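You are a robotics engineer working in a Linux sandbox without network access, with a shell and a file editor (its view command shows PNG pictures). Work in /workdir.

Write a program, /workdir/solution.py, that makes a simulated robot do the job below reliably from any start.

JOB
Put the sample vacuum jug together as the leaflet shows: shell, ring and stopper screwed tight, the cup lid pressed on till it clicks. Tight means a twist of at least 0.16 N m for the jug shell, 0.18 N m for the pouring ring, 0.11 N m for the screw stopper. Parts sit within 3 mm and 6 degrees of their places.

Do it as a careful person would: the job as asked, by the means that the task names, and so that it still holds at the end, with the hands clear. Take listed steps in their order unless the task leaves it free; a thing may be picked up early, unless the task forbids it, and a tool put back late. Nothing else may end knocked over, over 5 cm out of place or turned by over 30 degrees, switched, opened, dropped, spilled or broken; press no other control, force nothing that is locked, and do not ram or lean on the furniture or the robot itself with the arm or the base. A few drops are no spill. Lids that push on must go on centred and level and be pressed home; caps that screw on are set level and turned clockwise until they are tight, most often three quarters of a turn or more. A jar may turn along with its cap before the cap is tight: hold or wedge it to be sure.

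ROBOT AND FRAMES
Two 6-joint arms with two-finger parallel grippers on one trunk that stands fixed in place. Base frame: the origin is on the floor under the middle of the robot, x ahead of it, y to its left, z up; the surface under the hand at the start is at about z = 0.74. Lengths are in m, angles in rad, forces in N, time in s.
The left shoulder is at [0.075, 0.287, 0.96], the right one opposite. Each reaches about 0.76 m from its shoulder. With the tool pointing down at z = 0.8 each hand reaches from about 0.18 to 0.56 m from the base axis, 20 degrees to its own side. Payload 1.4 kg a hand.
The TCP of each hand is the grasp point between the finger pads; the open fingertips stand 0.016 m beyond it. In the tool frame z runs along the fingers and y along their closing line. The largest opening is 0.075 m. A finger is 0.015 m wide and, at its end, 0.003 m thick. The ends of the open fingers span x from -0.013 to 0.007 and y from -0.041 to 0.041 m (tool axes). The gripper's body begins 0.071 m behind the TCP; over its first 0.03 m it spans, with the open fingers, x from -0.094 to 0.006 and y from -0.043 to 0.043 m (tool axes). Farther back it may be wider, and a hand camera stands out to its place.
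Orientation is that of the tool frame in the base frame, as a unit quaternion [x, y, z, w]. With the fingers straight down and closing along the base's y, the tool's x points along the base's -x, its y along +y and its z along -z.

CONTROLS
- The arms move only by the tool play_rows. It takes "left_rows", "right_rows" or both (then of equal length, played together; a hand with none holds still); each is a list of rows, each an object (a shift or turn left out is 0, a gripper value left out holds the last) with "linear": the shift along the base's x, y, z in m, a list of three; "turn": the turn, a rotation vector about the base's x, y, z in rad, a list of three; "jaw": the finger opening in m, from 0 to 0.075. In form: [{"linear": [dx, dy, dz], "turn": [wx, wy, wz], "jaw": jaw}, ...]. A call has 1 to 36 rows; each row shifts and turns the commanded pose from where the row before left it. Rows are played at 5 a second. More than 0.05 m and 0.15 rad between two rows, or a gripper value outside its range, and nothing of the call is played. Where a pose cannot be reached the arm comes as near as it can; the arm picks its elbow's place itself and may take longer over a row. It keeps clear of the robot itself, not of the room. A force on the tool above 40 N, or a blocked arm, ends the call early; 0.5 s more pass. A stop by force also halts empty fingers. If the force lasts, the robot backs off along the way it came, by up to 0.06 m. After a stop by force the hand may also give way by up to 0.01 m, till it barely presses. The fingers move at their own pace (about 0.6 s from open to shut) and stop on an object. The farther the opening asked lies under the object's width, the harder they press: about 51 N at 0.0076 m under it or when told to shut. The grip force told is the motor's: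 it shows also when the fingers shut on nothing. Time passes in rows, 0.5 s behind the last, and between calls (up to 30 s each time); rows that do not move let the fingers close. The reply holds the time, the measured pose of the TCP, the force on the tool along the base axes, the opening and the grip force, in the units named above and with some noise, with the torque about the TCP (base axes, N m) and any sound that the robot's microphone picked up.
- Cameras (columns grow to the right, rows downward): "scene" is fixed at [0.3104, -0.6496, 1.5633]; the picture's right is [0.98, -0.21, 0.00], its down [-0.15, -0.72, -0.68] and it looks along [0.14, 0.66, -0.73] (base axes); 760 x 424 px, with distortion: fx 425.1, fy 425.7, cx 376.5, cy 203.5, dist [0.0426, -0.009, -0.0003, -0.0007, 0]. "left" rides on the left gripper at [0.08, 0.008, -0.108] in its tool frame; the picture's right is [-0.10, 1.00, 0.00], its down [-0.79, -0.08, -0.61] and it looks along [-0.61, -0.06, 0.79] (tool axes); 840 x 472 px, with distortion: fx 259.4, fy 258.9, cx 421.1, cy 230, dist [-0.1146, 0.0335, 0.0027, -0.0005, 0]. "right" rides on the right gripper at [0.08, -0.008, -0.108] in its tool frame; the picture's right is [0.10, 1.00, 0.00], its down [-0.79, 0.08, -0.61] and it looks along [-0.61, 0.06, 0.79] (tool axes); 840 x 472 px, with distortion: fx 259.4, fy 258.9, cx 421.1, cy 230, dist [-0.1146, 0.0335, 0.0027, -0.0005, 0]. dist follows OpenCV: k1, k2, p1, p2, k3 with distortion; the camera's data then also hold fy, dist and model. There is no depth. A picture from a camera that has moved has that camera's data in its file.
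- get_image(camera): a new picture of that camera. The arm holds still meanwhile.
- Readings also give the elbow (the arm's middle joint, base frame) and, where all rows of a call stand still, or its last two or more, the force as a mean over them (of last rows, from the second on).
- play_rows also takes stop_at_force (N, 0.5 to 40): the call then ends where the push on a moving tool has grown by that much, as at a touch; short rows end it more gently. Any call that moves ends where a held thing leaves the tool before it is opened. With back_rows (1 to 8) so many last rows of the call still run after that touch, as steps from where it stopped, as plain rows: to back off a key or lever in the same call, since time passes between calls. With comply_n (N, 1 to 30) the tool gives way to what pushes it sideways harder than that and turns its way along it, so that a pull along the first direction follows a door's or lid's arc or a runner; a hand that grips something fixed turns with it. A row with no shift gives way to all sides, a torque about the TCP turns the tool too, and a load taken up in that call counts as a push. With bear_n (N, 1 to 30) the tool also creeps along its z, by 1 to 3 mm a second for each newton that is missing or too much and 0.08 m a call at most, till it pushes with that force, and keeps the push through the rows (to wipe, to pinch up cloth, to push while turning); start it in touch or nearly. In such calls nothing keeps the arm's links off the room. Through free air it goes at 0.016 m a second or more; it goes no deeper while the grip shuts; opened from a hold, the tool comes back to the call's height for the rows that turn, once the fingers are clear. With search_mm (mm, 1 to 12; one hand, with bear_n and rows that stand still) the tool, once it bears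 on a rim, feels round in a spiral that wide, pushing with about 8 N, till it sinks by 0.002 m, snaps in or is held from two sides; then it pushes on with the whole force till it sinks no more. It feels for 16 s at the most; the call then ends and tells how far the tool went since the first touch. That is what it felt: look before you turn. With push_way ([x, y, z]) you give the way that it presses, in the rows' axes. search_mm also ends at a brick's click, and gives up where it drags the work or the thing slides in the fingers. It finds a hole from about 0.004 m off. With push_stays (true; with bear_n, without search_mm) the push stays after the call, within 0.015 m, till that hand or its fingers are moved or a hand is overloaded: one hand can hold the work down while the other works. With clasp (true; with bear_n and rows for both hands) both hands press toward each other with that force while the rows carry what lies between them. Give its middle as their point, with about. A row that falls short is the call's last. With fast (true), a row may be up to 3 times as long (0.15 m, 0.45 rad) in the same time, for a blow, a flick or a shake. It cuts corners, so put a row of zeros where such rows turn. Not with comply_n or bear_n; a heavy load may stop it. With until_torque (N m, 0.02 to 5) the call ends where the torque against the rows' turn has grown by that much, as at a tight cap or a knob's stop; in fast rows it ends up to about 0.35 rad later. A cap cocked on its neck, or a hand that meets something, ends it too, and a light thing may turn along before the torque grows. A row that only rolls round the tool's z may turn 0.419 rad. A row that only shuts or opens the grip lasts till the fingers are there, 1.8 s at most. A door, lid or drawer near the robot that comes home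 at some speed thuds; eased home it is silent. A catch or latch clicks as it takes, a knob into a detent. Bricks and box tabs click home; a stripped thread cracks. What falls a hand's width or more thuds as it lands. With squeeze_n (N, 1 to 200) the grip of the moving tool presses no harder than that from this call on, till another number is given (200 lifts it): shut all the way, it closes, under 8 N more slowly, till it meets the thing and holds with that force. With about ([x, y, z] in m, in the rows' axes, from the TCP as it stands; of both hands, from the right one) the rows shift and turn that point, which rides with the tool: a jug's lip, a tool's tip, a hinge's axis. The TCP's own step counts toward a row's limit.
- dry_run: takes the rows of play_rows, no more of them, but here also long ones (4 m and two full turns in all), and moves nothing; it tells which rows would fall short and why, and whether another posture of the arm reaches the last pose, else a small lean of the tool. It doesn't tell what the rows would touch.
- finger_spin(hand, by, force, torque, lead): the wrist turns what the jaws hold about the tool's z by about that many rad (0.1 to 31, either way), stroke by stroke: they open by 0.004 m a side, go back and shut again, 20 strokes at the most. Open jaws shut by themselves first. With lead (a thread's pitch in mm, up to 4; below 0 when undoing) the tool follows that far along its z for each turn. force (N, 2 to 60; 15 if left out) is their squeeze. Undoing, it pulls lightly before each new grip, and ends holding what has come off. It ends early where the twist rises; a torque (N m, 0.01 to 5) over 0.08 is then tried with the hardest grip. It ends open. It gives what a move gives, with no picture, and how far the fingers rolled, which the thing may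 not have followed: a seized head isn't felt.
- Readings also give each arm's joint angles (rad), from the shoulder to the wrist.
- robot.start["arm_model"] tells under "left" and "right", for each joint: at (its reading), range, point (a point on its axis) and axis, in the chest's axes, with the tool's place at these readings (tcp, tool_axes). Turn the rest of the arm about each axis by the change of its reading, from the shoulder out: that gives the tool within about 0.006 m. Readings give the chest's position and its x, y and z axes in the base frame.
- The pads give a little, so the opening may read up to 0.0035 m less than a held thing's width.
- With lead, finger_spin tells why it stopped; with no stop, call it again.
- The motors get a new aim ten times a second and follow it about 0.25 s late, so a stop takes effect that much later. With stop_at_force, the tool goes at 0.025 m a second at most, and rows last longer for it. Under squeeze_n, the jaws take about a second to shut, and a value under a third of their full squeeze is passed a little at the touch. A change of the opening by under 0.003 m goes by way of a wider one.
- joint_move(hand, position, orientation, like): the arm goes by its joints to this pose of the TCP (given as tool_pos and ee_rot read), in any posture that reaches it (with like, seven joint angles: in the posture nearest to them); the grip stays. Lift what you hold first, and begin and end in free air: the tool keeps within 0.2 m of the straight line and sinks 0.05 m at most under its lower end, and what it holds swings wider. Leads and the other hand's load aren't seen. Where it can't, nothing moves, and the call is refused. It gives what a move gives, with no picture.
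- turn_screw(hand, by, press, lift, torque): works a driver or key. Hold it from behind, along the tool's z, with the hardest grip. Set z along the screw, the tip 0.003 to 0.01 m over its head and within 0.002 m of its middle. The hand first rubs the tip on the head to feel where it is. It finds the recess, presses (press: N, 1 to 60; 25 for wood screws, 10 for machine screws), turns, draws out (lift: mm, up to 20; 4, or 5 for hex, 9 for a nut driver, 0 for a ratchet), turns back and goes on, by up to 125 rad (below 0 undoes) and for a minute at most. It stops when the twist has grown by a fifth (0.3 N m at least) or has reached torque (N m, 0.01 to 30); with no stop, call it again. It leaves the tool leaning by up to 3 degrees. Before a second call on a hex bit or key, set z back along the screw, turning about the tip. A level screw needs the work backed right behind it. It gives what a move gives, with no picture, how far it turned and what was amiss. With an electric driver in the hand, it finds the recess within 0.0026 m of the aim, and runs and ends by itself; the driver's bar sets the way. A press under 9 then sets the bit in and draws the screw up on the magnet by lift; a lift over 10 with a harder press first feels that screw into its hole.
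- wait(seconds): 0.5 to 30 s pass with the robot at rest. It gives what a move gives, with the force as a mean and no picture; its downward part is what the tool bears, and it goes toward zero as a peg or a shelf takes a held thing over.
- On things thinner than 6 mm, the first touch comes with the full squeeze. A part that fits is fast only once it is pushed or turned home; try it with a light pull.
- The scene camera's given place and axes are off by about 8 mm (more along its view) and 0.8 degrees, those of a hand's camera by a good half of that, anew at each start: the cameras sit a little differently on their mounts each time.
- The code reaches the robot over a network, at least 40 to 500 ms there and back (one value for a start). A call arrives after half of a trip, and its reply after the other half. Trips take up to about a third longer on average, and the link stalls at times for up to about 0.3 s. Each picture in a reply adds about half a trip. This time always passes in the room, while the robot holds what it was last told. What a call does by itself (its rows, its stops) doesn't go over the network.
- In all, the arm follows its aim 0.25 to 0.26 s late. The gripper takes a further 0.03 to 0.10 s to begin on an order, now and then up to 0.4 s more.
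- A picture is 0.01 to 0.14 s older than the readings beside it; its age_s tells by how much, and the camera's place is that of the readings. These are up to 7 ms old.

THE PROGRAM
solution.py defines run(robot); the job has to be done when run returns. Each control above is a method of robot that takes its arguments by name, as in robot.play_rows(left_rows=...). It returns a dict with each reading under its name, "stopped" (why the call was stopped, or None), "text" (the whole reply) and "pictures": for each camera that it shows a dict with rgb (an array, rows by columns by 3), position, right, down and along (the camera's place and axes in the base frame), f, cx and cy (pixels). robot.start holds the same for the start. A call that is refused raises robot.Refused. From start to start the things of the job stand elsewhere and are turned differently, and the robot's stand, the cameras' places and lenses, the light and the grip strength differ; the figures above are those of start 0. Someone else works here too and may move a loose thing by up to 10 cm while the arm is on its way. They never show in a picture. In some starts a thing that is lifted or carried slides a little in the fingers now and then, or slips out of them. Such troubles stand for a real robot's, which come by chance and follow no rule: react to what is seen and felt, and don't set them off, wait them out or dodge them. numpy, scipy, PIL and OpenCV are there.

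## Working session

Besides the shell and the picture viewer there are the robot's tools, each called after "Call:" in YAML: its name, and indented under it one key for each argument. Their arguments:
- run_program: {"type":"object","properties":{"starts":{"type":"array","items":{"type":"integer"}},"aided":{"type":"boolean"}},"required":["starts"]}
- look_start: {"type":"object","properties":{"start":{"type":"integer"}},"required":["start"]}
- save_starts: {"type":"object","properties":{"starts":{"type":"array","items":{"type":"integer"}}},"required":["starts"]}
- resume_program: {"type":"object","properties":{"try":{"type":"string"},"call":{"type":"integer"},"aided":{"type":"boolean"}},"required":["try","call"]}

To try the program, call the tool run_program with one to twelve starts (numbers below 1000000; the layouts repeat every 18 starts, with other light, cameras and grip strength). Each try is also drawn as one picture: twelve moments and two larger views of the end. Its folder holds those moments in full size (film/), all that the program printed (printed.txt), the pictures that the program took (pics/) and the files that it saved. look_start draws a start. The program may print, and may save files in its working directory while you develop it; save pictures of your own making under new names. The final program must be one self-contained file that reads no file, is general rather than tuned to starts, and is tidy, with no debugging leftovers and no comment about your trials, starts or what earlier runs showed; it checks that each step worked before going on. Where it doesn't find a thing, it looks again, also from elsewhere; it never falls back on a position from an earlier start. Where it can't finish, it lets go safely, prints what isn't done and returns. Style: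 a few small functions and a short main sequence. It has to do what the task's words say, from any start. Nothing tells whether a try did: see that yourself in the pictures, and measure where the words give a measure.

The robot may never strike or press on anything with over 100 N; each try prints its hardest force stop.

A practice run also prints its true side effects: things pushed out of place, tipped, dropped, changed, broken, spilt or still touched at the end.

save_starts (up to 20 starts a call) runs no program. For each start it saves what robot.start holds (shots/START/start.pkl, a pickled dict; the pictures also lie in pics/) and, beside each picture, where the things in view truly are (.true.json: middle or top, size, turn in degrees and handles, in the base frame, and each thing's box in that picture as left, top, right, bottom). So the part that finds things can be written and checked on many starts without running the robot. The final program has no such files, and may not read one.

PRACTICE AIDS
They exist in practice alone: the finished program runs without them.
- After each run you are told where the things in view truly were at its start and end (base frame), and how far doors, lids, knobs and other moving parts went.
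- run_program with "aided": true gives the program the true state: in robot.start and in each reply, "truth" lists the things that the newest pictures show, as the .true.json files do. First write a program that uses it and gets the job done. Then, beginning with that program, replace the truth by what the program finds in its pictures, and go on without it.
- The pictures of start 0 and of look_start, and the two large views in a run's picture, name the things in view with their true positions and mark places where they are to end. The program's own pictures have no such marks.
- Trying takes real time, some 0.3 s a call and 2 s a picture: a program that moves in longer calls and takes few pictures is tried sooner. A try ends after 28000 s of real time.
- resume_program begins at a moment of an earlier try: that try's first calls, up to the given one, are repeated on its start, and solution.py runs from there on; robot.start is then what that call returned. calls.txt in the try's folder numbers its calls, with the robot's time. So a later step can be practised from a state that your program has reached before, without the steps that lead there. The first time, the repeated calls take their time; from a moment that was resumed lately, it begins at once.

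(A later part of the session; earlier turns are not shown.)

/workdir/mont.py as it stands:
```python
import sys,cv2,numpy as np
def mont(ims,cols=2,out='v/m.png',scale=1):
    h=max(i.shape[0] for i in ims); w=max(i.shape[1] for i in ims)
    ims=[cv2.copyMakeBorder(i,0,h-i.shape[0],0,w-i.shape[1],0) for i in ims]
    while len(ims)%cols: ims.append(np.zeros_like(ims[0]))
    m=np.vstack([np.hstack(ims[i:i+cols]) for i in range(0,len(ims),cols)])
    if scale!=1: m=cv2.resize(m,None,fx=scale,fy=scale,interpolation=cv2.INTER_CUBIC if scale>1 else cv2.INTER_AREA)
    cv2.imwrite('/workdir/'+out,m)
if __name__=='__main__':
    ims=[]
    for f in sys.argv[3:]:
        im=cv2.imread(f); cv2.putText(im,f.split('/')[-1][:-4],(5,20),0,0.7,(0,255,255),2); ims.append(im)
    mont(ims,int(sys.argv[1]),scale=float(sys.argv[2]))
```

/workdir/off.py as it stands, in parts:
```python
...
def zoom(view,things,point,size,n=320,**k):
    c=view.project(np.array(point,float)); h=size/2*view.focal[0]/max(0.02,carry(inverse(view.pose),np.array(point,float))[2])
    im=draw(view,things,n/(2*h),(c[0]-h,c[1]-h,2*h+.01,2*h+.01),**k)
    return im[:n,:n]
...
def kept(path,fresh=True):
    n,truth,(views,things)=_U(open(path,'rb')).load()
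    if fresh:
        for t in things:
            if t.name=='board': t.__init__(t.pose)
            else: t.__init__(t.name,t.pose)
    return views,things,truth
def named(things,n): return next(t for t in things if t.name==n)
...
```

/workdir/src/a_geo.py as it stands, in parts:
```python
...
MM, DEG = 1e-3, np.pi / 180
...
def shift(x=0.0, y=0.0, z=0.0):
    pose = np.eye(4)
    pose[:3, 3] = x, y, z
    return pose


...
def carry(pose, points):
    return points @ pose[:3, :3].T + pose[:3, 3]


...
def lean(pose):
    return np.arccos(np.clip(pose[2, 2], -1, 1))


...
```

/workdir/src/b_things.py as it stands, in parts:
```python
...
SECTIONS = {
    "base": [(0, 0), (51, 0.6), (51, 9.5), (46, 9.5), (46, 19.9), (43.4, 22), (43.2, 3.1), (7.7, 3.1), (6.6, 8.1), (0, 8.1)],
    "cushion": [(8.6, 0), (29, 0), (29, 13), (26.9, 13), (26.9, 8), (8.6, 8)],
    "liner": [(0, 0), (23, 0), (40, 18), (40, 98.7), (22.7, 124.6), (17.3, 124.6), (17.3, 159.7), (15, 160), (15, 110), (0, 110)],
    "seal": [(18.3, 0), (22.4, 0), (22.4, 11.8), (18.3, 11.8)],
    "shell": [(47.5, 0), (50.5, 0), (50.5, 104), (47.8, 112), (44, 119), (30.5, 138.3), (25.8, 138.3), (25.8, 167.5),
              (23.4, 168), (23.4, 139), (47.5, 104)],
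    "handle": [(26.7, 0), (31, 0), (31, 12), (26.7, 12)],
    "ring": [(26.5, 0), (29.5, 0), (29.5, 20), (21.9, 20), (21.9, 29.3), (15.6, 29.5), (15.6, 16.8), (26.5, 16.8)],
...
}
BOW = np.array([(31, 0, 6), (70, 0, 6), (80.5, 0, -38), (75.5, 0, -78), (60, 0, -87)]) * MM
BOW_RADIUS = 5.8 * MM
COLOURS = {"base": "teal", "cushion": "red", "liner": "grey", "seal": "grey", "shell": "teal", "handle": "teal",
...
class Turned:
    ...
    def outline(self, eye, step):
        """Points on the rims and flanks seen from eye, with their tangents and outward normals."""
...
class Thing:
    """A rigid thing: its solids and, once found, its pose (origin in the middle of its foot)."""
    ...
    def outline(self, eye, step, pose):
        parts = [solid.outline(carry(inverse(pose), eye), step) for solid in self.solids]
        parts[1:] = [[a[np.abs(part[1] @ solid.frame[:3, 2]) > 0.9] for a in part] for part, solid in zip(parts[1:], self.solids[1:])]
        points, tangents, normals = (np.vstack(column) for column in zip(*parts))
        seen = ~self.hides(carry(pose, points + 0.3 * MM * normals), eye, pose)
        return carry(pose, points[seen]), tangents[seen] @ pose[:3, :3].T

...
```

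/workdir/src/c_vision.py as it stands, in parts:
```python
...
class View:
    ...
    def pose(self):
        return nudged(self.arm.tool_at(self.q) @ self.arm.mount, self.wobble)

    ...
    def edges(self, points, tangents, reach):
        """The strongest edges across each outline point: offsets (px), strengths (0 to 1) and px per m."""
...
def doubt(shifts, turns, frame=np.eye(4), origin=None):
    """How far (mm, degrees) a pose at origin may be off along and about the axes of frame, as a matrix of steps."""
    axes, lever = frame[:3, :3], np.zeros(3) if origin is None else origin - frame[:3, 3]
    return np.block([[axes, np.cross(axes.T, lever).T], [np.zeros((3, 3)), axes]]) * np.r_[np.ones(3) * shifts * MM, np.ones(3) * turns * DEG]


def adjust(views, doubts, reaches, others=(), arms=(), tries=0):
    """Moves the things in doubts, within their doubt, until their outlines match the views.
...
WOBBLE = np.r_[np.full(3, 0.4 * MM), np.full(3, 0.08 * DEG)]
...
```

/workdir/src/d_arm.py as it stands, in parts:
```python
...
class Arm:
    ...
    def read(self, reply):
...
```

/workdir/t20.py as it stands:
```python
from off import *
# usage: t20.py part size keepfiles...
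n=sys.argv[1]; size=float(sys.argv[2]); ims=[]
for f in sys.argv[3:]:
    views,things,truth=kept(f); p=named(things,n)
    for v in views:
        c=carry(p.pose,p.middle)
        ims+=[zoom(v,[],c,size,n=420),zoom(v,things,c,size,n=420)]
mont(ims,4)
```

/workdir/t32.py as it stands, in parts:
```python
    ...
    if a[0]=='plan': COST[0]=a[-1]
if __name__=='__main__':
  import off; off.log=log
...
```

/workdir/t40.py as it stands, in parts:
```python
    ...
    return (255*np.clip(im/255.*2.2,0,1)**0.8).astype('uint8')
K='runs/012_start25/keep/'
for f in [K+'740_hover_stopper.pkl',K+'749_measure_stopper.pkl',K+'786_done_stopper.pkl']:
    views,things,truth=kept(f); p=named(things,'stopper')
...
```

View /workdir/v/m.png

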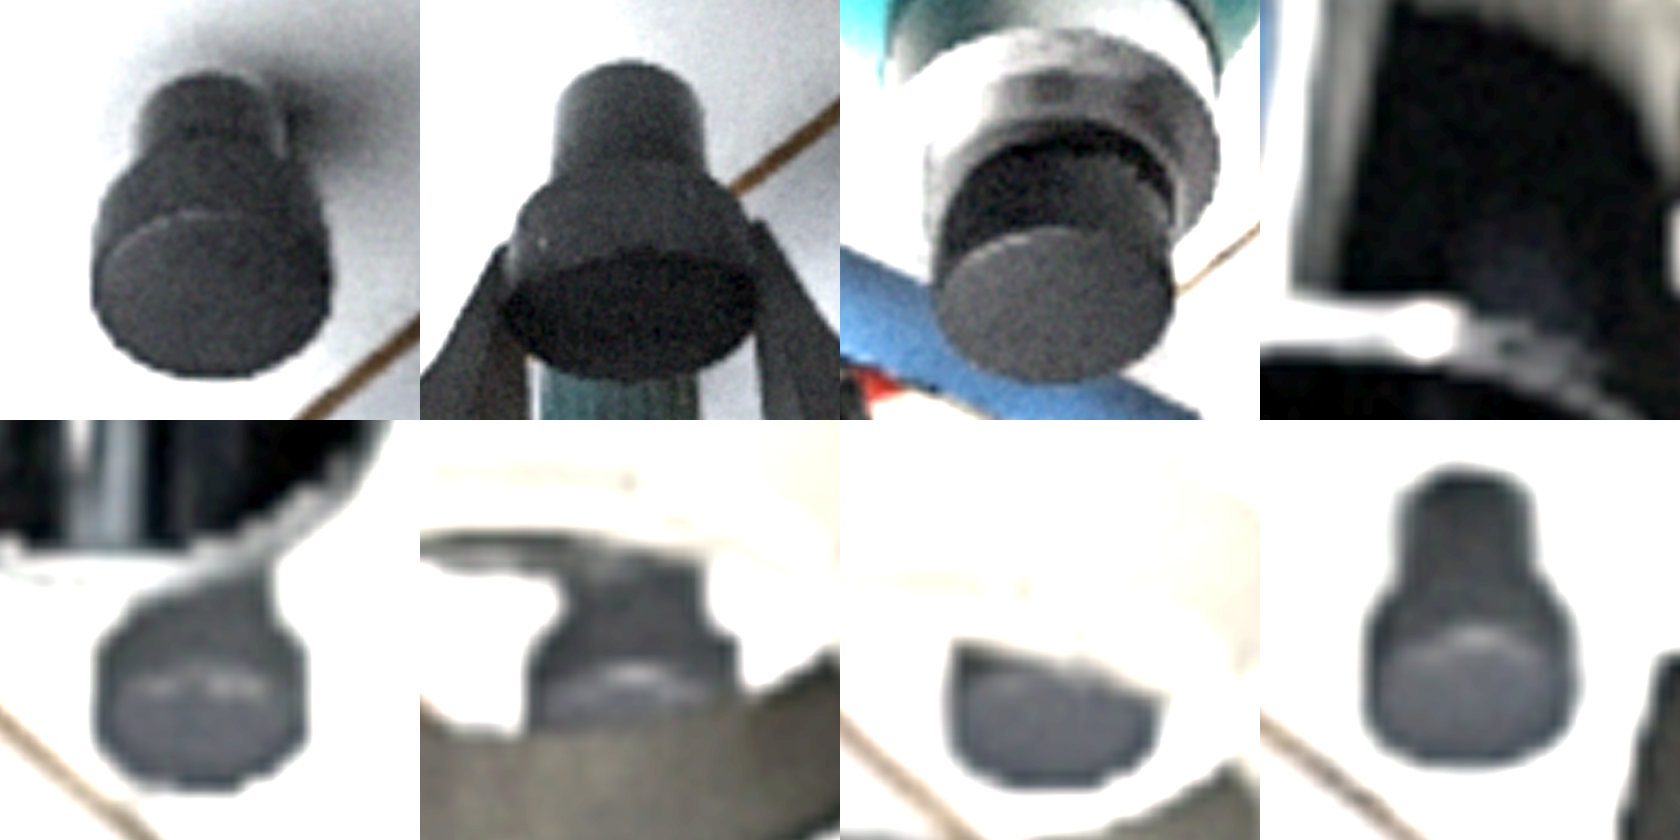

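```bash
cd /workdir && cat > t41.py <<'E'
from off import *
K='runs/012_start25/keep/'
sets=[]
for f,rest in [('740_hover_stopper',1),('749_measure_stopper',0),('751_measure_stopper',0),('756_measure_stopper',0),('786_done_stopper',2)]:
    views,things,truth=kept(K+f+'.pkl'); sets.append((views[0],things,truth,rest))
def section(x):
    rp,hp,rk,rt,H,ch=x
    return [(0,0),(rp,0),(rp,hp),(rk,hp),(rk,H-ch),(rt,H),(0,H)] if ch>0.05 else [(0,0),(rp,0),(rp,hp),(rk,hp),(rt,H),(0,H)]
def score(x,verbose=False):
    SECTIONS['stopper']=section(x); tot=0;ims=[]
    for v,things,truth,rest in sets:
        p=Thing('stopper'); t=truth['stopper']; old=named(things,'stopper')
        p.pose=shift(*t['centre'])@shift(z=-0.023)
        if rest==1: p.pose[2,3]=0.74
        v.wobble[:]=0; v.doubt=WOBBLE/10
        others=[o for o in things if o is not old and o.name!='handle']
        adjust([v],{p:doubt((1,1,0.5),0.05 if rest else 1.5,shift(*t['centre']),p.pose[:3,3])},(6,4,2.5),others)
        pts,tan=v.outline(p,p.pose,others,1.5); off,st,g=v.edges(pts,tan,3)
        s=(np.minimum(st*3,1)*np.exp(-0.5*(off/0.6)**2)).max(1).mean(); tot+=s
        if verbose: print(round(s,2),(carry(p.pose,p.middle)-t['centre'])/MM,lean(p.pose)/DEG,t['tilt']); ims.append(zoom(v,[p],carry(p.pose,p.middle),0.07,n=420))
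    if verbose: mont(ims,3)
    return tot
for x0 in ([13.6,29.5,19.2,19.2,45.8,0],[13.5,30,19,18,46,1.0],[13.5,30,18.7,18.2,45,0]):
    x=np.array(x0,float); best=score(x)
    for step in (0.6,0.3,0.3,0.15):
        for i in range(6 if x0[5] else 5):
            for s in (step,-step):
                while True:
                    y=x.copy(); y[i]+=s; sc=score(y)
                    if sc>best+1e-3: x,best=y,sc
                    else: break
    print(x,best); score(x,True)
E
time OMP_NUM_THREADS=1 python3 t41.py
```

```text
[13.75 28.6  19.65 18.75 44.15  0.  ] 2.8663002999009155
0.57 [ 0.777 -0.885 -0.736] 0.001658987430083868 0
0.55 [ 1.618 -2.078 -0.313] 0.2556456064529595 1
0.65 [ 0.545 -1.369 -0.539] 1.1872576286119425 2
0.58 [ 0.353 -0.728 -0.697] 0.6833177040490512 2
0.51 [ 0.606 -0.921 -0.445] 0.0017533644457881448 0
[13.5  28.2  19.15 18.6  44.65  1.  ] 2.8791554771994794
0.58 [ 0.514 -0.56  -0.493] 0.002363163868083144 0
0.57 [ 1.36  -1.797 -0.147] 0.37302186073987803 1
0.66 [ 0.32  -1.116 -0.402] 1.018932982162288 2
0.55 [ 0.063 -0.473 -0.573] 0.5810400269666126 2
0.53 [ 0.241 -0.583 -0.257] 0.001196413515406576 0
[13.65 27.15 19.15 18.8  44.1   0.  ] 2.8408194746384723
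0.55 [ 0.719 -0.771 -0.679] 0.0012342469688129834 0
0.56 [ 1.593 -2.093 -0.285] 0.36115100521814036 1
0.65 [ 0.529 -1.42  -0.55 ] 1.6030283140847963 2
0.58 [ 0.329 -0.769 -0.68 ] 1.125795345715706 2
0.5 [ 0.582 -0.895 -0.451] 0.0020518209354109538 0
real	0m42.366s
user	0m42.168s
sys	0m0.204s
```

```bash
cd /workdir && sed -i 's/"stopper": \[(0, 0), (13.6, 0).*/"stopper": [(0, 0), (13.6, 0), (13.6, 28.4), (19.3, 28.4), (18.7, 44.4), (0, 46)],/' src/b_things.py && K=runs/012_start25/keep; python3 t20.py handle 0.16 $K/513* $K/527* $K/530* $K/534* $K/562* && python3 - <<'E'
from off import *
for f in ('534_measure_handle','562_done_handle','575_measure_ring','602_done_ring','751_measure_stopper'):
    v,th,tr=kept('runs/012_start25/keep/'+f+'.pkl'); h=named(th,'handle'); print(tr['handle'],tr['shell']['centre'],h.pose[:3,3],h.middle)
E
```

```text
{'name': 'jug handle', 'centre': [0.293, -0.004, 0.889], 'size': [0.118, 0.062, 0.105], 'yaw': -13.0, 'tilt': 0, 'foot_top_z': [0.836, 0.941], 'call': 534} [0.267, 0.002, 0.834] [0.265 0.003 0.928] [ 0.028  0.    -0.04 ]
{'name': 'jug handle', 'centre': [0.293, -0.003, 0.852], 'size': [0.118, 0.062, 0.105], 'yaw': -11.0, 'tilt': 3, 'foot_top_z': [0.795, 0.908], 'call': 562} [0.268, 0.002, 0.834] [ 0.263 -0.005  0.893] [ 0.028  0.    -0.04 ]
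{'name': 'jug handle', 'centre': [0.293, -0.003, 0.852], 'size': [0.118, 0.062, 0.105], 'yaw': -11.0, 'tilt': 3, 'foot_top_z': [0.795, 0.908], 'call': 575} [0.268, 0.002, 0.834] [ 0.263 -0.005  0.893] [ 0.028  0.    -0.04 ]
{'name': 'jug handle', 'centre': [0.293, -0.003, 0.852], 'size': [0.118, 0.062, 0.105], 'yaw': -11.0, 'tilt': 4, 'foot_top_z': [0.795, 0.908], 'call': 602} [0.268, 0.002, 0.834] [ 0.264 -0.004  0.892] [ 0.028  0.    -0.04 ]
{'name': 'jug handle', 'centre': [0.286, -0.016, 0.851], 'size': [0.118, 0.062, 0.105], 'yaw': -48.0, 'tilt': 0, 'foot_top_z': [0.799, 0.904], 'call': 751} [0.267, 0.004, 0.834] [ 0.264 -0.003  0.892] [ 0.028  0.    -0.04 ]
```

View /workdir/v/m.png

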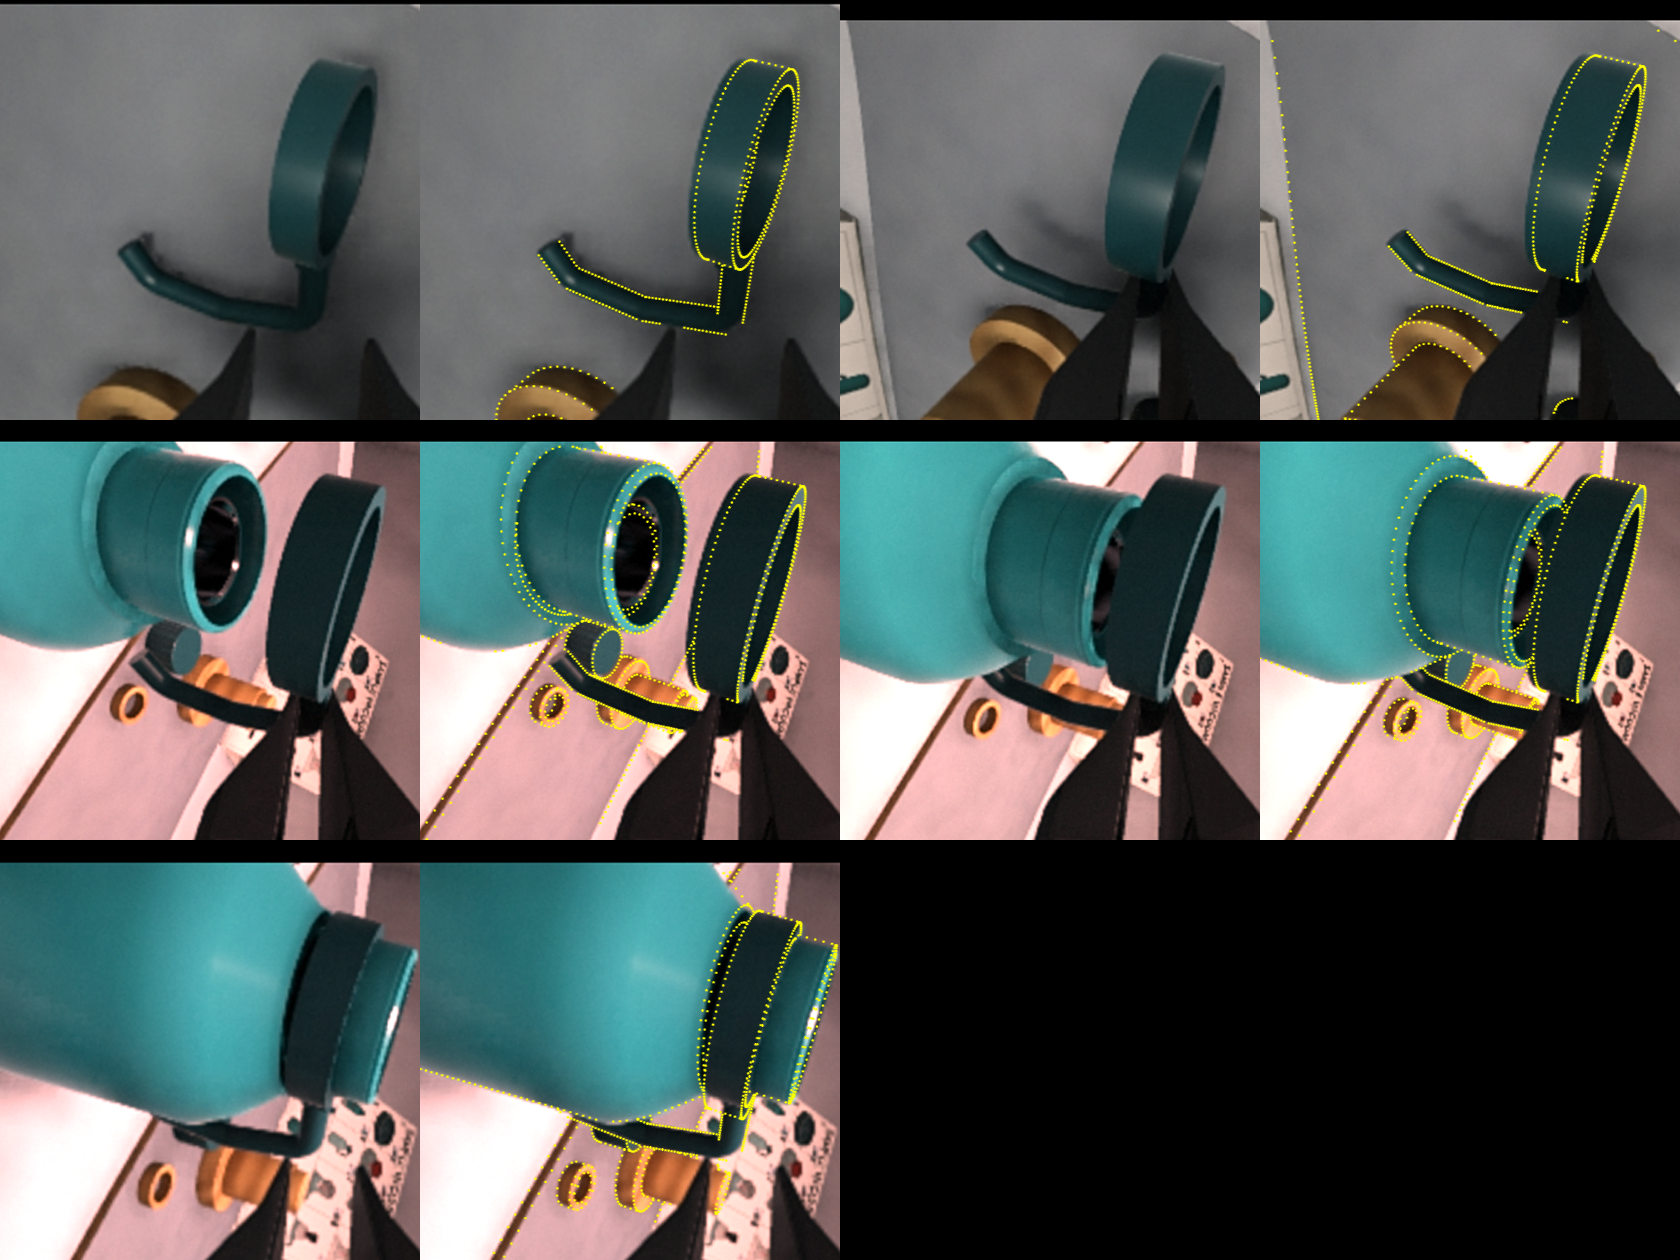

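```bash
cd /workdir && cat > t42.py <<'E'
from off import *
import off
def fit(name,files,build,x0,steps=(0.6,0.3,0.15),size=0.12,skip=('handle',),prior=None):
    sets=[kept(f) for f in files]
    def score(x,verbose=False):
        build(x); tot=0; ims=[]
        for views,things,truth in sets:
            v=views[0]; old=named(things,name); p=Thing(name,old.pose.copy()); t=truth[name]
            v.wobble[:]=0; v.doubt=WOBBLE/10
            others=[o for o in things if o is not old and o.name not in skip]
            adjust([v],{p:doubt((1.5,1.5,1.5),(1,1,1.5*(name=='handle')),shift(*t['centre']),p.pose[:3,3])},(4,2.5),others)
            pts,tan=v.outline(p,p.pose,others,2); o,st,g=v.edges(pts,tan,3)
            s=(np.minimum(st*3,1)*np.exp(-0.5*(o/0.6)**2)).max(1).mean(); tot+=s
            if verbose: print(round(s,2),(carry(p.pose,p.middle)-t['centre'])/MM,round(lean(p.pose)/DEG,1),t['tilt']); ims.append(zoom(v,[p],carry(p.pose,p.middle),size,n=420))
        if verbose: mont(ims,4)
        return tot-(0.002*((x-np.array(x0))**2).sum())
    x=np.array(x0,float); best=score(x,True)
    for step in steps:
        for i in range(len(x)):
            for s in (step,-step):
                while True:
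                    y=x.copy(); y[i]+=s; sc=score(y)
                    if sc>best+2e-3: x,best=y,sc
                    else: break
    print(x.round(2).tolist(),best); score(x,True)
if __name__=='__main__':
    K='runs/012_start25/keep/'
    if sys.argv[1]=='handle':
        def build(x):
            SECTIONS['handle']=[(x[0],x[2]),(x[1],x[2]),(x[1],12),(x[0],12)]
            off.BOW[:]=np.array([(31,0,x[3]),(x[4],0,x[3]),(x[5],0,x[6]),(x[7],0,x[8]),(x[9],0,x[10])])*MM; off.BOW_RADIUS=x[11]*MM
        fit('handle',[K+f+'.pkl' for f in ('513_hover_handle','527_measure_handle','530_measure_handle','534_measure_handle')],build,[26.7,31,-1.5,5.5,70,80.5,-38,75.5,-78,60,-87,5.6],size=0.16)
E
time OMP_NUM_THREADS=1 python3 t42.py handle; ls runs/010_start25/keep | tr '\n' ' '
```

```text
0.46 [ 0.657 -0.107  0.012] 89.0 90
0.49 [ 1.203 -2.121  0.997] 89.3 90
0.64 [-3.098 -0.167 -0.946] 0.9 1
0.66 [-2.348 -0.72  -0.894] 0.3 0
[26.85, 31.15, -2.25, 4.9, 70.15, 80.2, -38.0, 75.5, -77.4, 60.0, -87.0, 6.2] 2.9378322071895533
0.65 [ 0.793  0.475 -1.055] 89.4 90
0.69 [ 1.511 -1.588 -0.992] 89.3 90
0.83 [-1.636  1.491 -1.554] 0.7 1
0.77 [-0.84   0.99  -1.444] 0.3 0
032_survey.pkl 034_hover_base.pkl 049_held_base.pkl 062_done_base.pkl 065_hover_cushion.pkl 080_held_cushion.pkl 083_align_cushion.pkl 086_align_cushion.pkl 103_align_cushion.pkl 107_done_cushion.pkl 110_hover_liner.pkl 124_held_liner.pkl 126_align_liner.pkl 134_align_liner.pkl 149_align_liner.pkl 153_done_liner.pkl 156_hover_seal.pkl 164_held_seal.pkl 166_align_seal.pkl 169_align_seal.pkl 195_align_seal.pkl 199_done_seal.pkl 202_hover_shell.pkl 210_held_shell.pkl 213_align_shell.pkl 221_align_shell.pkl 240_align_shell.pkl 244_done_shell.pkl 
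real	0m14.861s
user	0m14.759s
sys	0m0.108s
```

View /workdir/v/m.png

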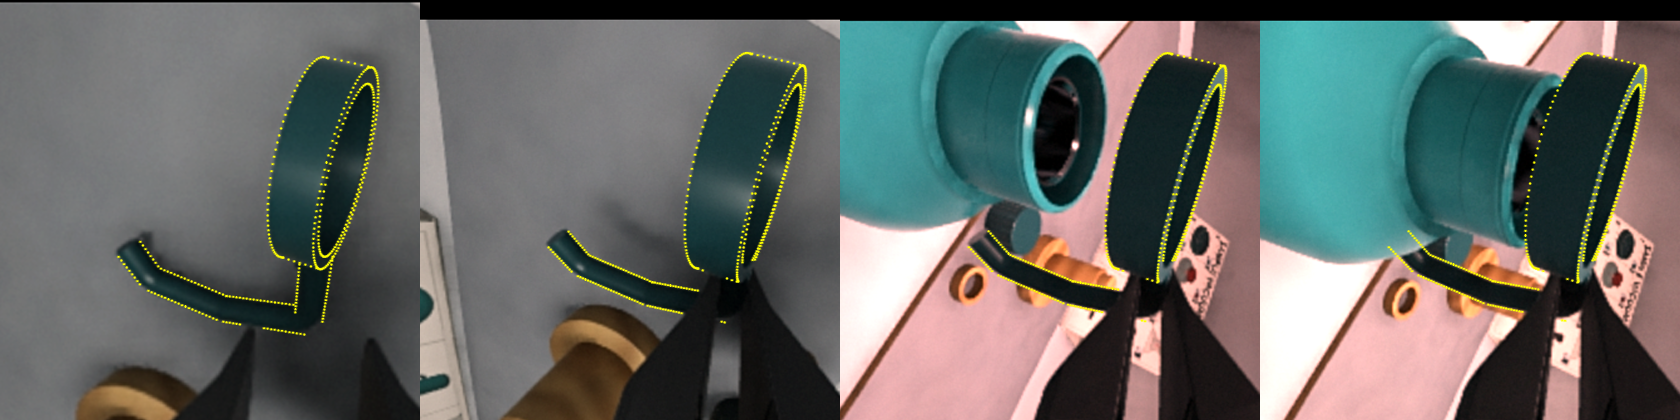

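```bash
cd /workdir && python3 - <<'E'
import re
p='src/b_things.py'; s=open(p).read()
s=s.replace('"handle": [(26.7, 0), (31, 0), (31, 12), (26.7, 12)]','"handle": [(26.8, 0), (31.1, 0), (31.1, 14.1), (26.8, 14.1)]')
s=s.replace('BOW = np.array([(31, 0, 6), (70, 0, 6), (80.5, 0, -38), (75.5, 0, -78), (60, 0, -87)]) * MM\nBOW_RADIUS = 5.8 * MM','BOW = np.array([(31, 0, 7), (70, 0, 7), (80.2, 0, -36), (75.5, 0, -75.3), (60, 0, -85)]) * MM\nBOW_RADIUS = 6.1 * MM')
open(p,'w').write(s)
E
cat > t43.py <<'E'
from t42 import *
K='runs/012_start25/keep/'; J='runs/010_start25/keep/'
if sys.argv[1]=='shell':
    def build(x):
        SECTIONS['shell']=[(47.5,0),(x[0],0),(x[0],x[1]),(x[2],112),(x[3],119),(x[4],x[5]),(x[6],x[5]),(x[6],x[7]),(x[8],x[9]),(x[8],139),(47.5,104)]
    fit('shell',[K+f+'.pkl' for f in ('530_measure_handle','534_measure_handle')]+[J+f+'.pkl' for f in ('202_hover_shell','210_held_shell','213_align_shell','221_align_shell','244_done_shell')],build,[50.5,104,47.8,44,30.5,139.5,25.8,167.5,23.4,168],size=0.2,skip=())
else:
    def build(x):
        SECTIONS['ring']=[(26.5,0),(x[0],0),(x[0],x[1]),(x[2],x[1]),(x[2],x[3]),(x[4],x[5]),(x[4],16.8),(26.5,16.8)]
    fit('ring',[K+f+'.pkl' for f in ('565_hover_ring','573_measure_ring','575_measure_ring','580_measure_ring','602_done_ring','751_measure_stopper','756_measure_stopper')],build,[29.5,20,21.9,29.3,15.6,29.5],size=0.09)
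E
OMP_NUM_THREADS=1 python3 t43.py shell; cp v/m.png v/m1.png;  OMP_NUM_THREADS=1 python3 t43.py ring
```

```text
0.53 [-2.206  0.511  0.083] 0.6 0
0.5 [-1.519  0.452 -0.689] 0.5 0
0.56 [ 2.73  -0.489 -0.684] 0.6 0
0.57 [ 3.334 -0.489 -0.444] 0.4 1
0.62 [-0.903  1.922  1.721] 1.4 2
0.62 [-0.493  2.267  0.898] 1.2 0
0.56 [0.403 2.129 0.863] 0.8 0
[50.2, 104.9, 46.75, 43.4, 30.2, 138.6, 25.8, 167.35, 22.95, 168.3] 4.919595284648132
0.74 [-1.559  0.577  0.307] 0.5 0
0.73 [-1.12   0.383  0.145] 0.3 0
0.64 [ 2.433 -0.674  0.073] 0.6 0
0.7 [ 3.18  -0.653 -0.222] 0.5 1
0.75 [-1.093  2.263  2.129] 1.9 2
0.67 [-0.717  2.648  1.234] 0.7 0
0.69 [0.125 2.662 1.755] 0.6 0
0.5 [ 0.866 -0.481 -0.033] 1.0 0
0.54 [1.658 0.297 0.431] 0.7 1
0.5 [-0.322  0.901 -0.646] 0.7 1
0.49 [-0.112  0.398 -0.029] 0.6 1
0.61 [-0.902  0.862  0.546] 0.9 0
0.57 [-1.915  1.214  0.754] 0.9 0
0.59 [-1.747  1.445  1.367] 0.6 0
[29.2, 20.3, 21.9, 29.3, 16.35, 30.25] 4.182638589617113
0.52 [ 0.19  -0.166  1.066] 0.7 0
0.55 [0.69  0.456 1.463] 0.5 1
0.6 [-1.107  1.753  0.568] 0.2 1
0.6 [-0.756  1.039  0.884] 0.7 1
0.61 [-1.162  1.419  1.35 ] 0.6 0
0.63 [-1.927  1.577  1.304] 1.1 0
0.67 [-1.995  1.916  2.238] 0.5 0
```

View /workdir/v/m1.png

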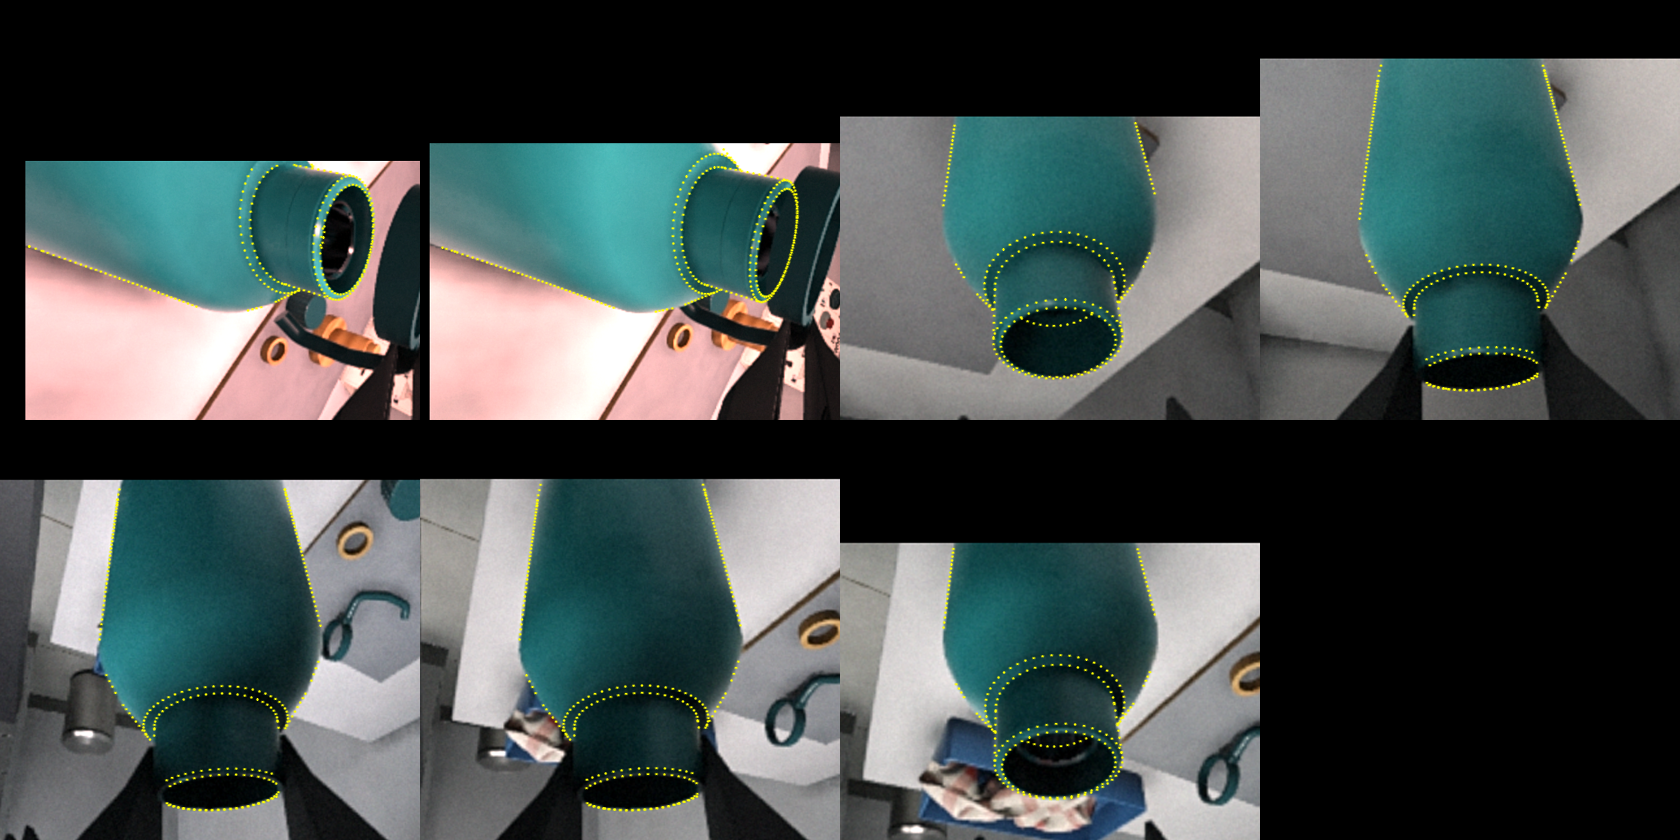

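View /workdir/v/m.png

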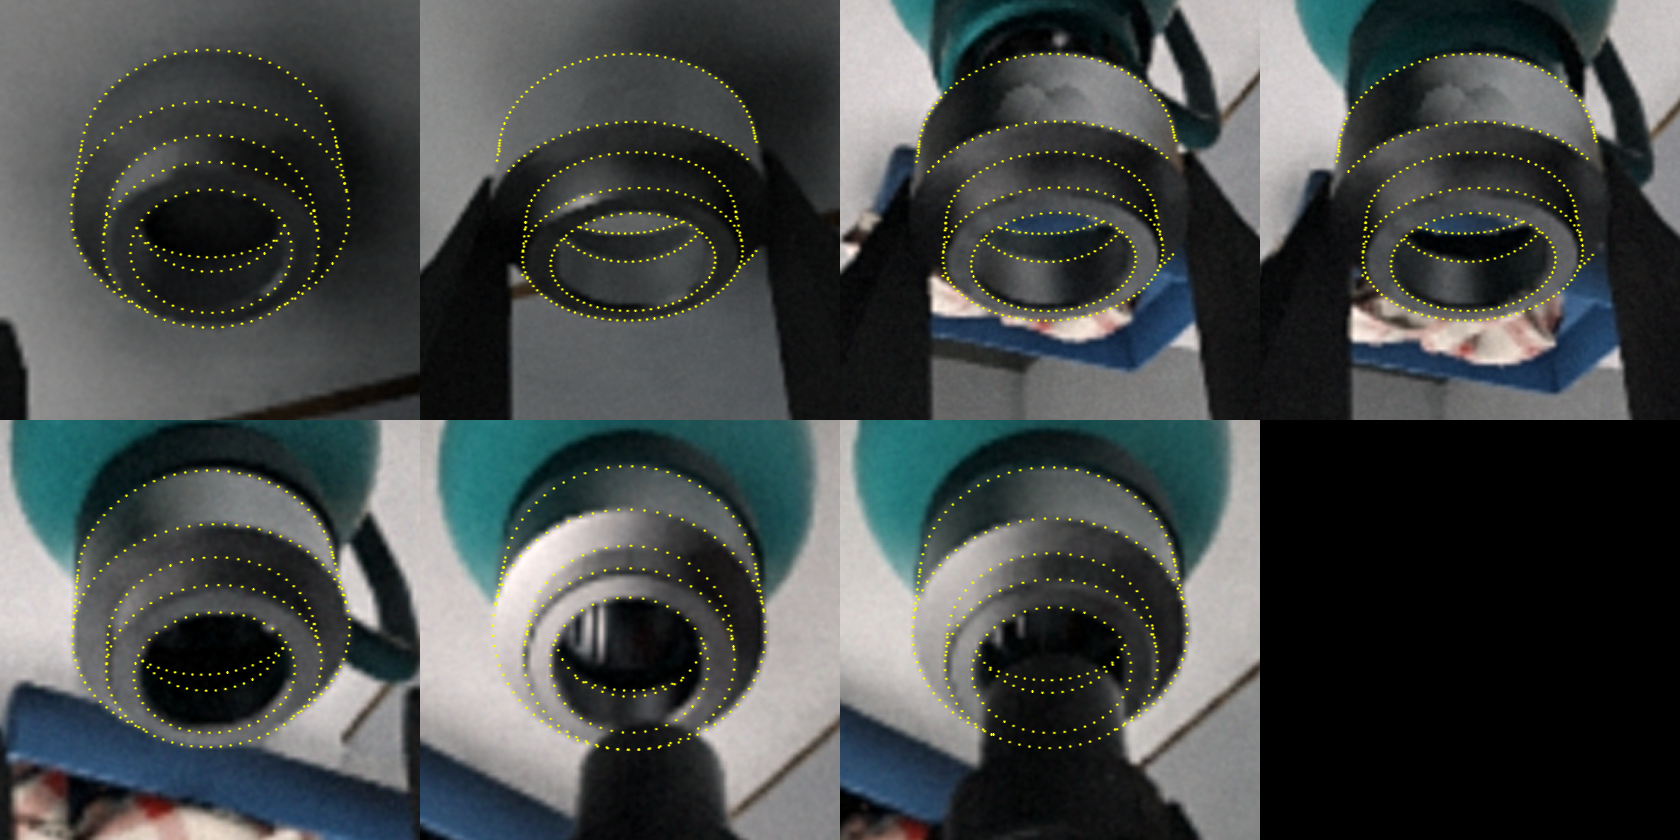

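```bash
cd /workdir && cat > t44.py <<'E'
from t42 import *
K='runs/012_start25/keep/'
def build(x):
    SECTIONS['ring']=[(26.5,0),(x[0],0),(x[0],x[1]),(x[2],x[3]),(x[4],x[5]),(x[6],x[5]),(x[6],x[7]),(26.5,x[7])]
F=[K+f+'.pkl' for f in ('565_hover_ring','573_measure_ring','575_measure_ring','580_measure_ring','602_done_ring','751_measure_stopper','756_measure_stopper')]
fit('ring',F,build,[29.4,20,21.8,26,20.5,30,15.5,17.5],size=0.09)
E
OMP_NUM_THREADS=1 python3 t44.py;  cp v/m.png v/m1.png; cat > t45.py <<'E'
from off import *
K='runs/012_start25/keep/'; ims=[]
for f in ('565_hover_ring','573_measure_ring','575_measure_ring','602_done_ring','751_measure_stopper','786_done_stopper'):
    v,th,tr=kept(K+f+'.pkl'); p=named(th,'ring'); ims.append(zoom(v[0],[],carry(p.pose,p.middle),0.075,n=500))
mont(ims,3)
E
python3 t45.py
```

```text
0.43 [ 0.296 -0.308  0.919] 1.8 0
0.47 [1.046 0.428 1.216] 0.5 1
0.52 [-1.186  1.729  0.851] 0.3 1
0.52 [-0.822  1.03   1.139] 0.9 1
0.52 [-1.107  1.347  1.486] 1.4 0
0.55 [-1.806  1.509  1.217] 0.7 0
0.57 [-1.634  1.546  1.689] 0.2 0
[29.1, 19.85, 22.25, 26.0, 20.5, 29.7, 16.4, 15.55] 4.8104066744053515
0.51 [-0.531  0.132  2.15 ] 1.0 0
0.69 [-0.076  0.642  2.311] 0.3 1
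0.76 [-1.494  2.312  1.29 ] 0.1 1
0.76 [-1.126  1.572  1.617] 0.9 1
0.65 [-1.427  2.081  2.41 ] 0.8 0
0.73 [-2.146  2.126  2.303] 0.7 0
0.71 [-1.978  2.12   2.397] 0.3 0
```

View /workdir/v/m.png

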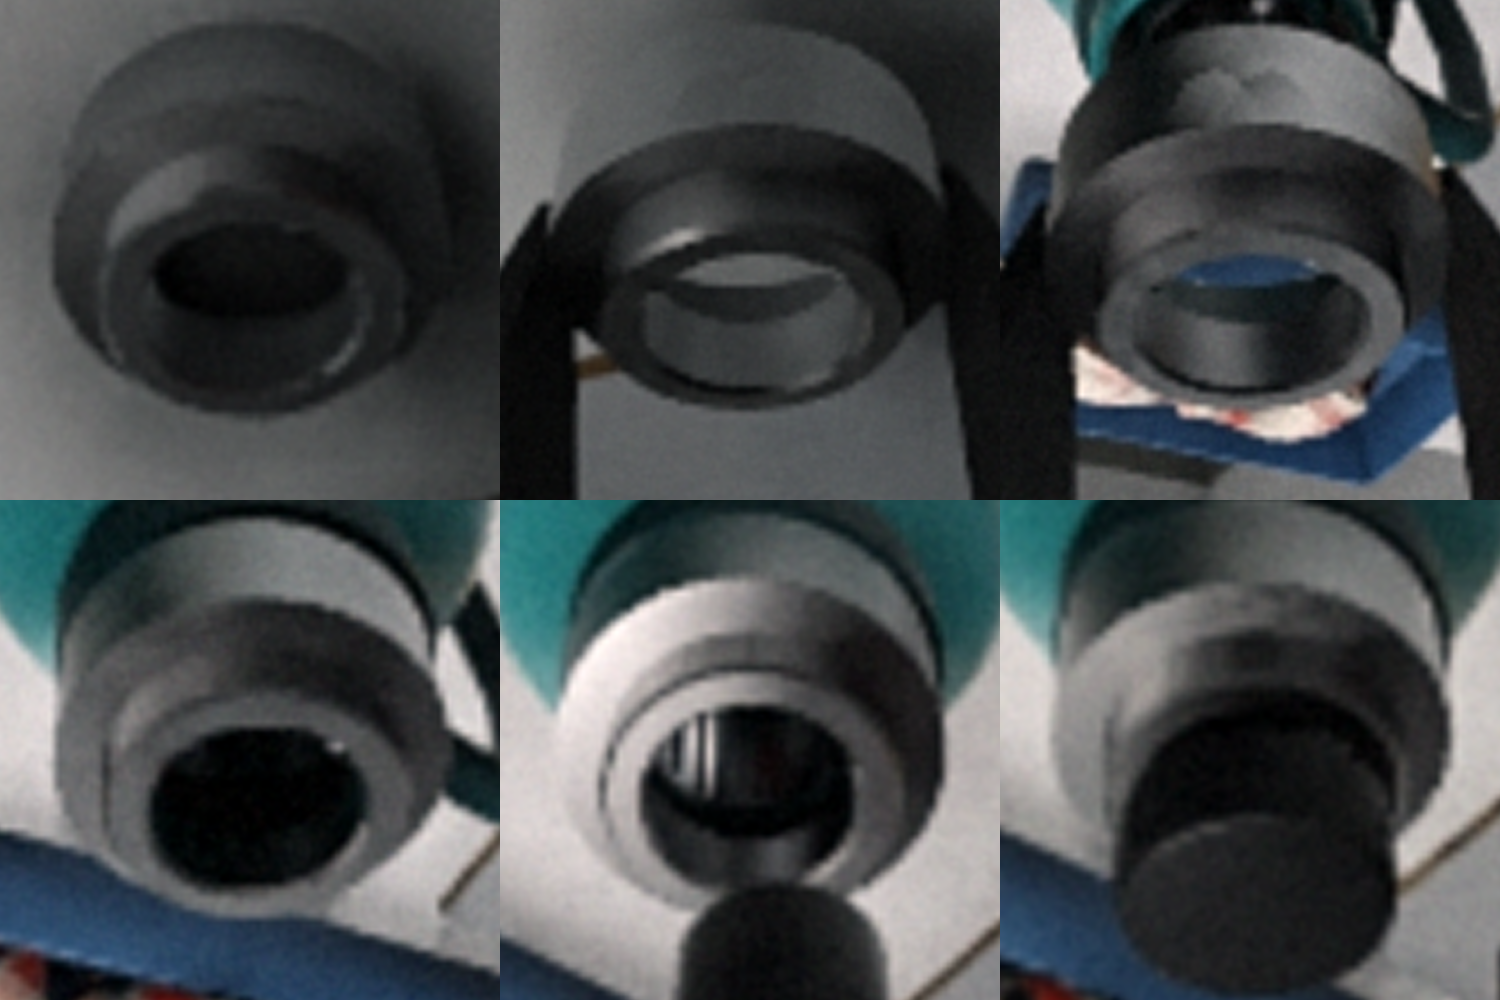

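View /workdir/v/m1.png

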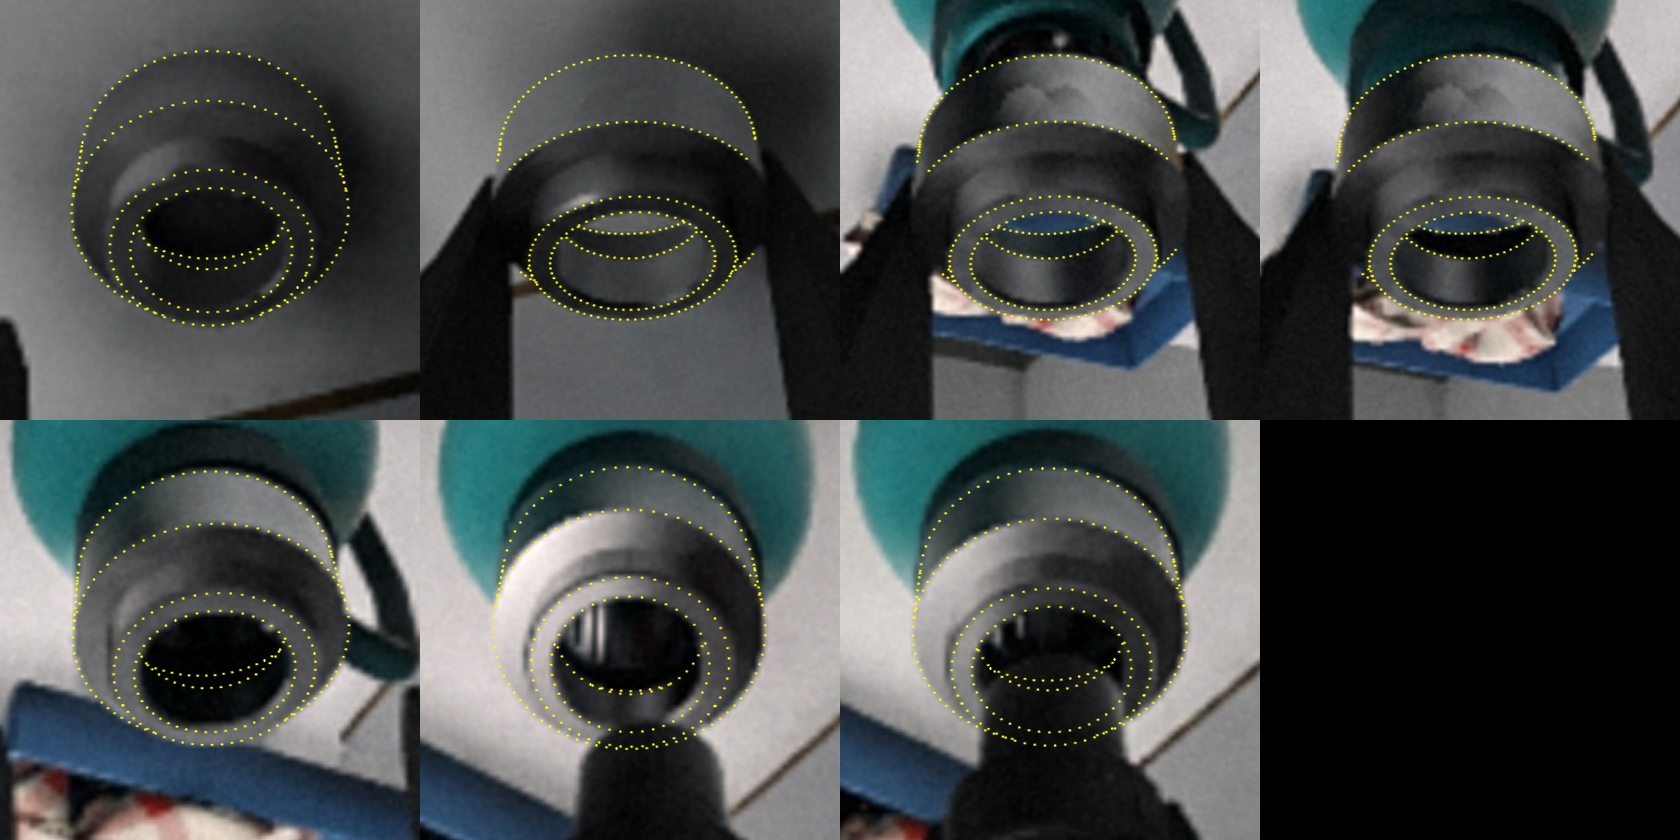

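```bash
cd /workdir && cat > t44.py <<'E'
from t42 import *
K='runs/012_start25/keep/'
def build(x):
    SECTIONS['ring']=[(26.5,0),(29.4,0),(29.4,x[0]),(x[1],x[0]),(x[2],x[3]),(x[4],x[3]),(x[5],x[6]),(26.5,x[6])]
F=[K+f+'.pkl' for f in ('565_hover_ring','573_measure_ring','575_measure_ring','580_measure_ring','602_done_ring','751_measure_stopper','756_measure_stopper')]
fit('ring',F,build,[20,21.9,20.8,30,16.3,15.6,16.5],size=0.09)
E
OMP_NUM_THREADS=1 python3 t44.py; cat t18.py
```

```text
0.52 [ 0.279 -0.083  1.152] 1.0 0
0.63 [0.99  0.349 1.394] 0.4 1
0.66 [-1.044  1.517  0.552] 0.1 1
0.67 [-0.705  0.82   0.9  ] 0.9 1
0.62 [-0.949  1.233  1.228] 0.9 0
0.65 [-1.728  1.56   1.397] 0.9 0
0.63 [-1.632  1.518  1.577] 0.4 0
[20.0, 22.05, 20.8, 30.0, 16.6, 15.6, 16.5] 4.5055557066986935
0.52 [ 0.379 -0.138  1.042] 0.8 0
0.62 [1.02  0.318 1.364] 0.3 1
0.7 [-0.993  1.411  0.417] 0.1 1
0.69 [-0.64   0.673  0.736] 0.9 1
0.62 [-0.905  1.189  1.164] 0.8 0
0.69 [-1.682  1.564  1.39 ] 0.8 0
0.65 [-1.596  1.546  1.647] 0.4 0
from off import *
for run in sys.argv[1:]:
    arms,views,truth,board=calibrated(run); things=[board]; o=run+' '; t0=time.time()
    for n in ('shell','base','cushion','cup','liner','ring','stopper','handle','seal'):
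        p=Thing(n); m=find(p,views,things)
        e=np.linalg.norm(carry(p.pose,p.middle)-truth[n]['centre'])/MM; dt=lean(p.pose)/DEG-truth[n]['tilt']
        bad=e>(6 if n!='handle' else 15) or abs(dt)>8
        if m>0.35: things.append(p)
        o+=f"{n[:3]} {m:.2f} {e:.0f}mm {dt:+.0f}{' BAD' if bad else ''}| "
    print(o,round(time.time()-t0))
    pickle.dump({t.name:t.pose for t in things},open(f'runs/{run}/found.pkl','wb'))
```

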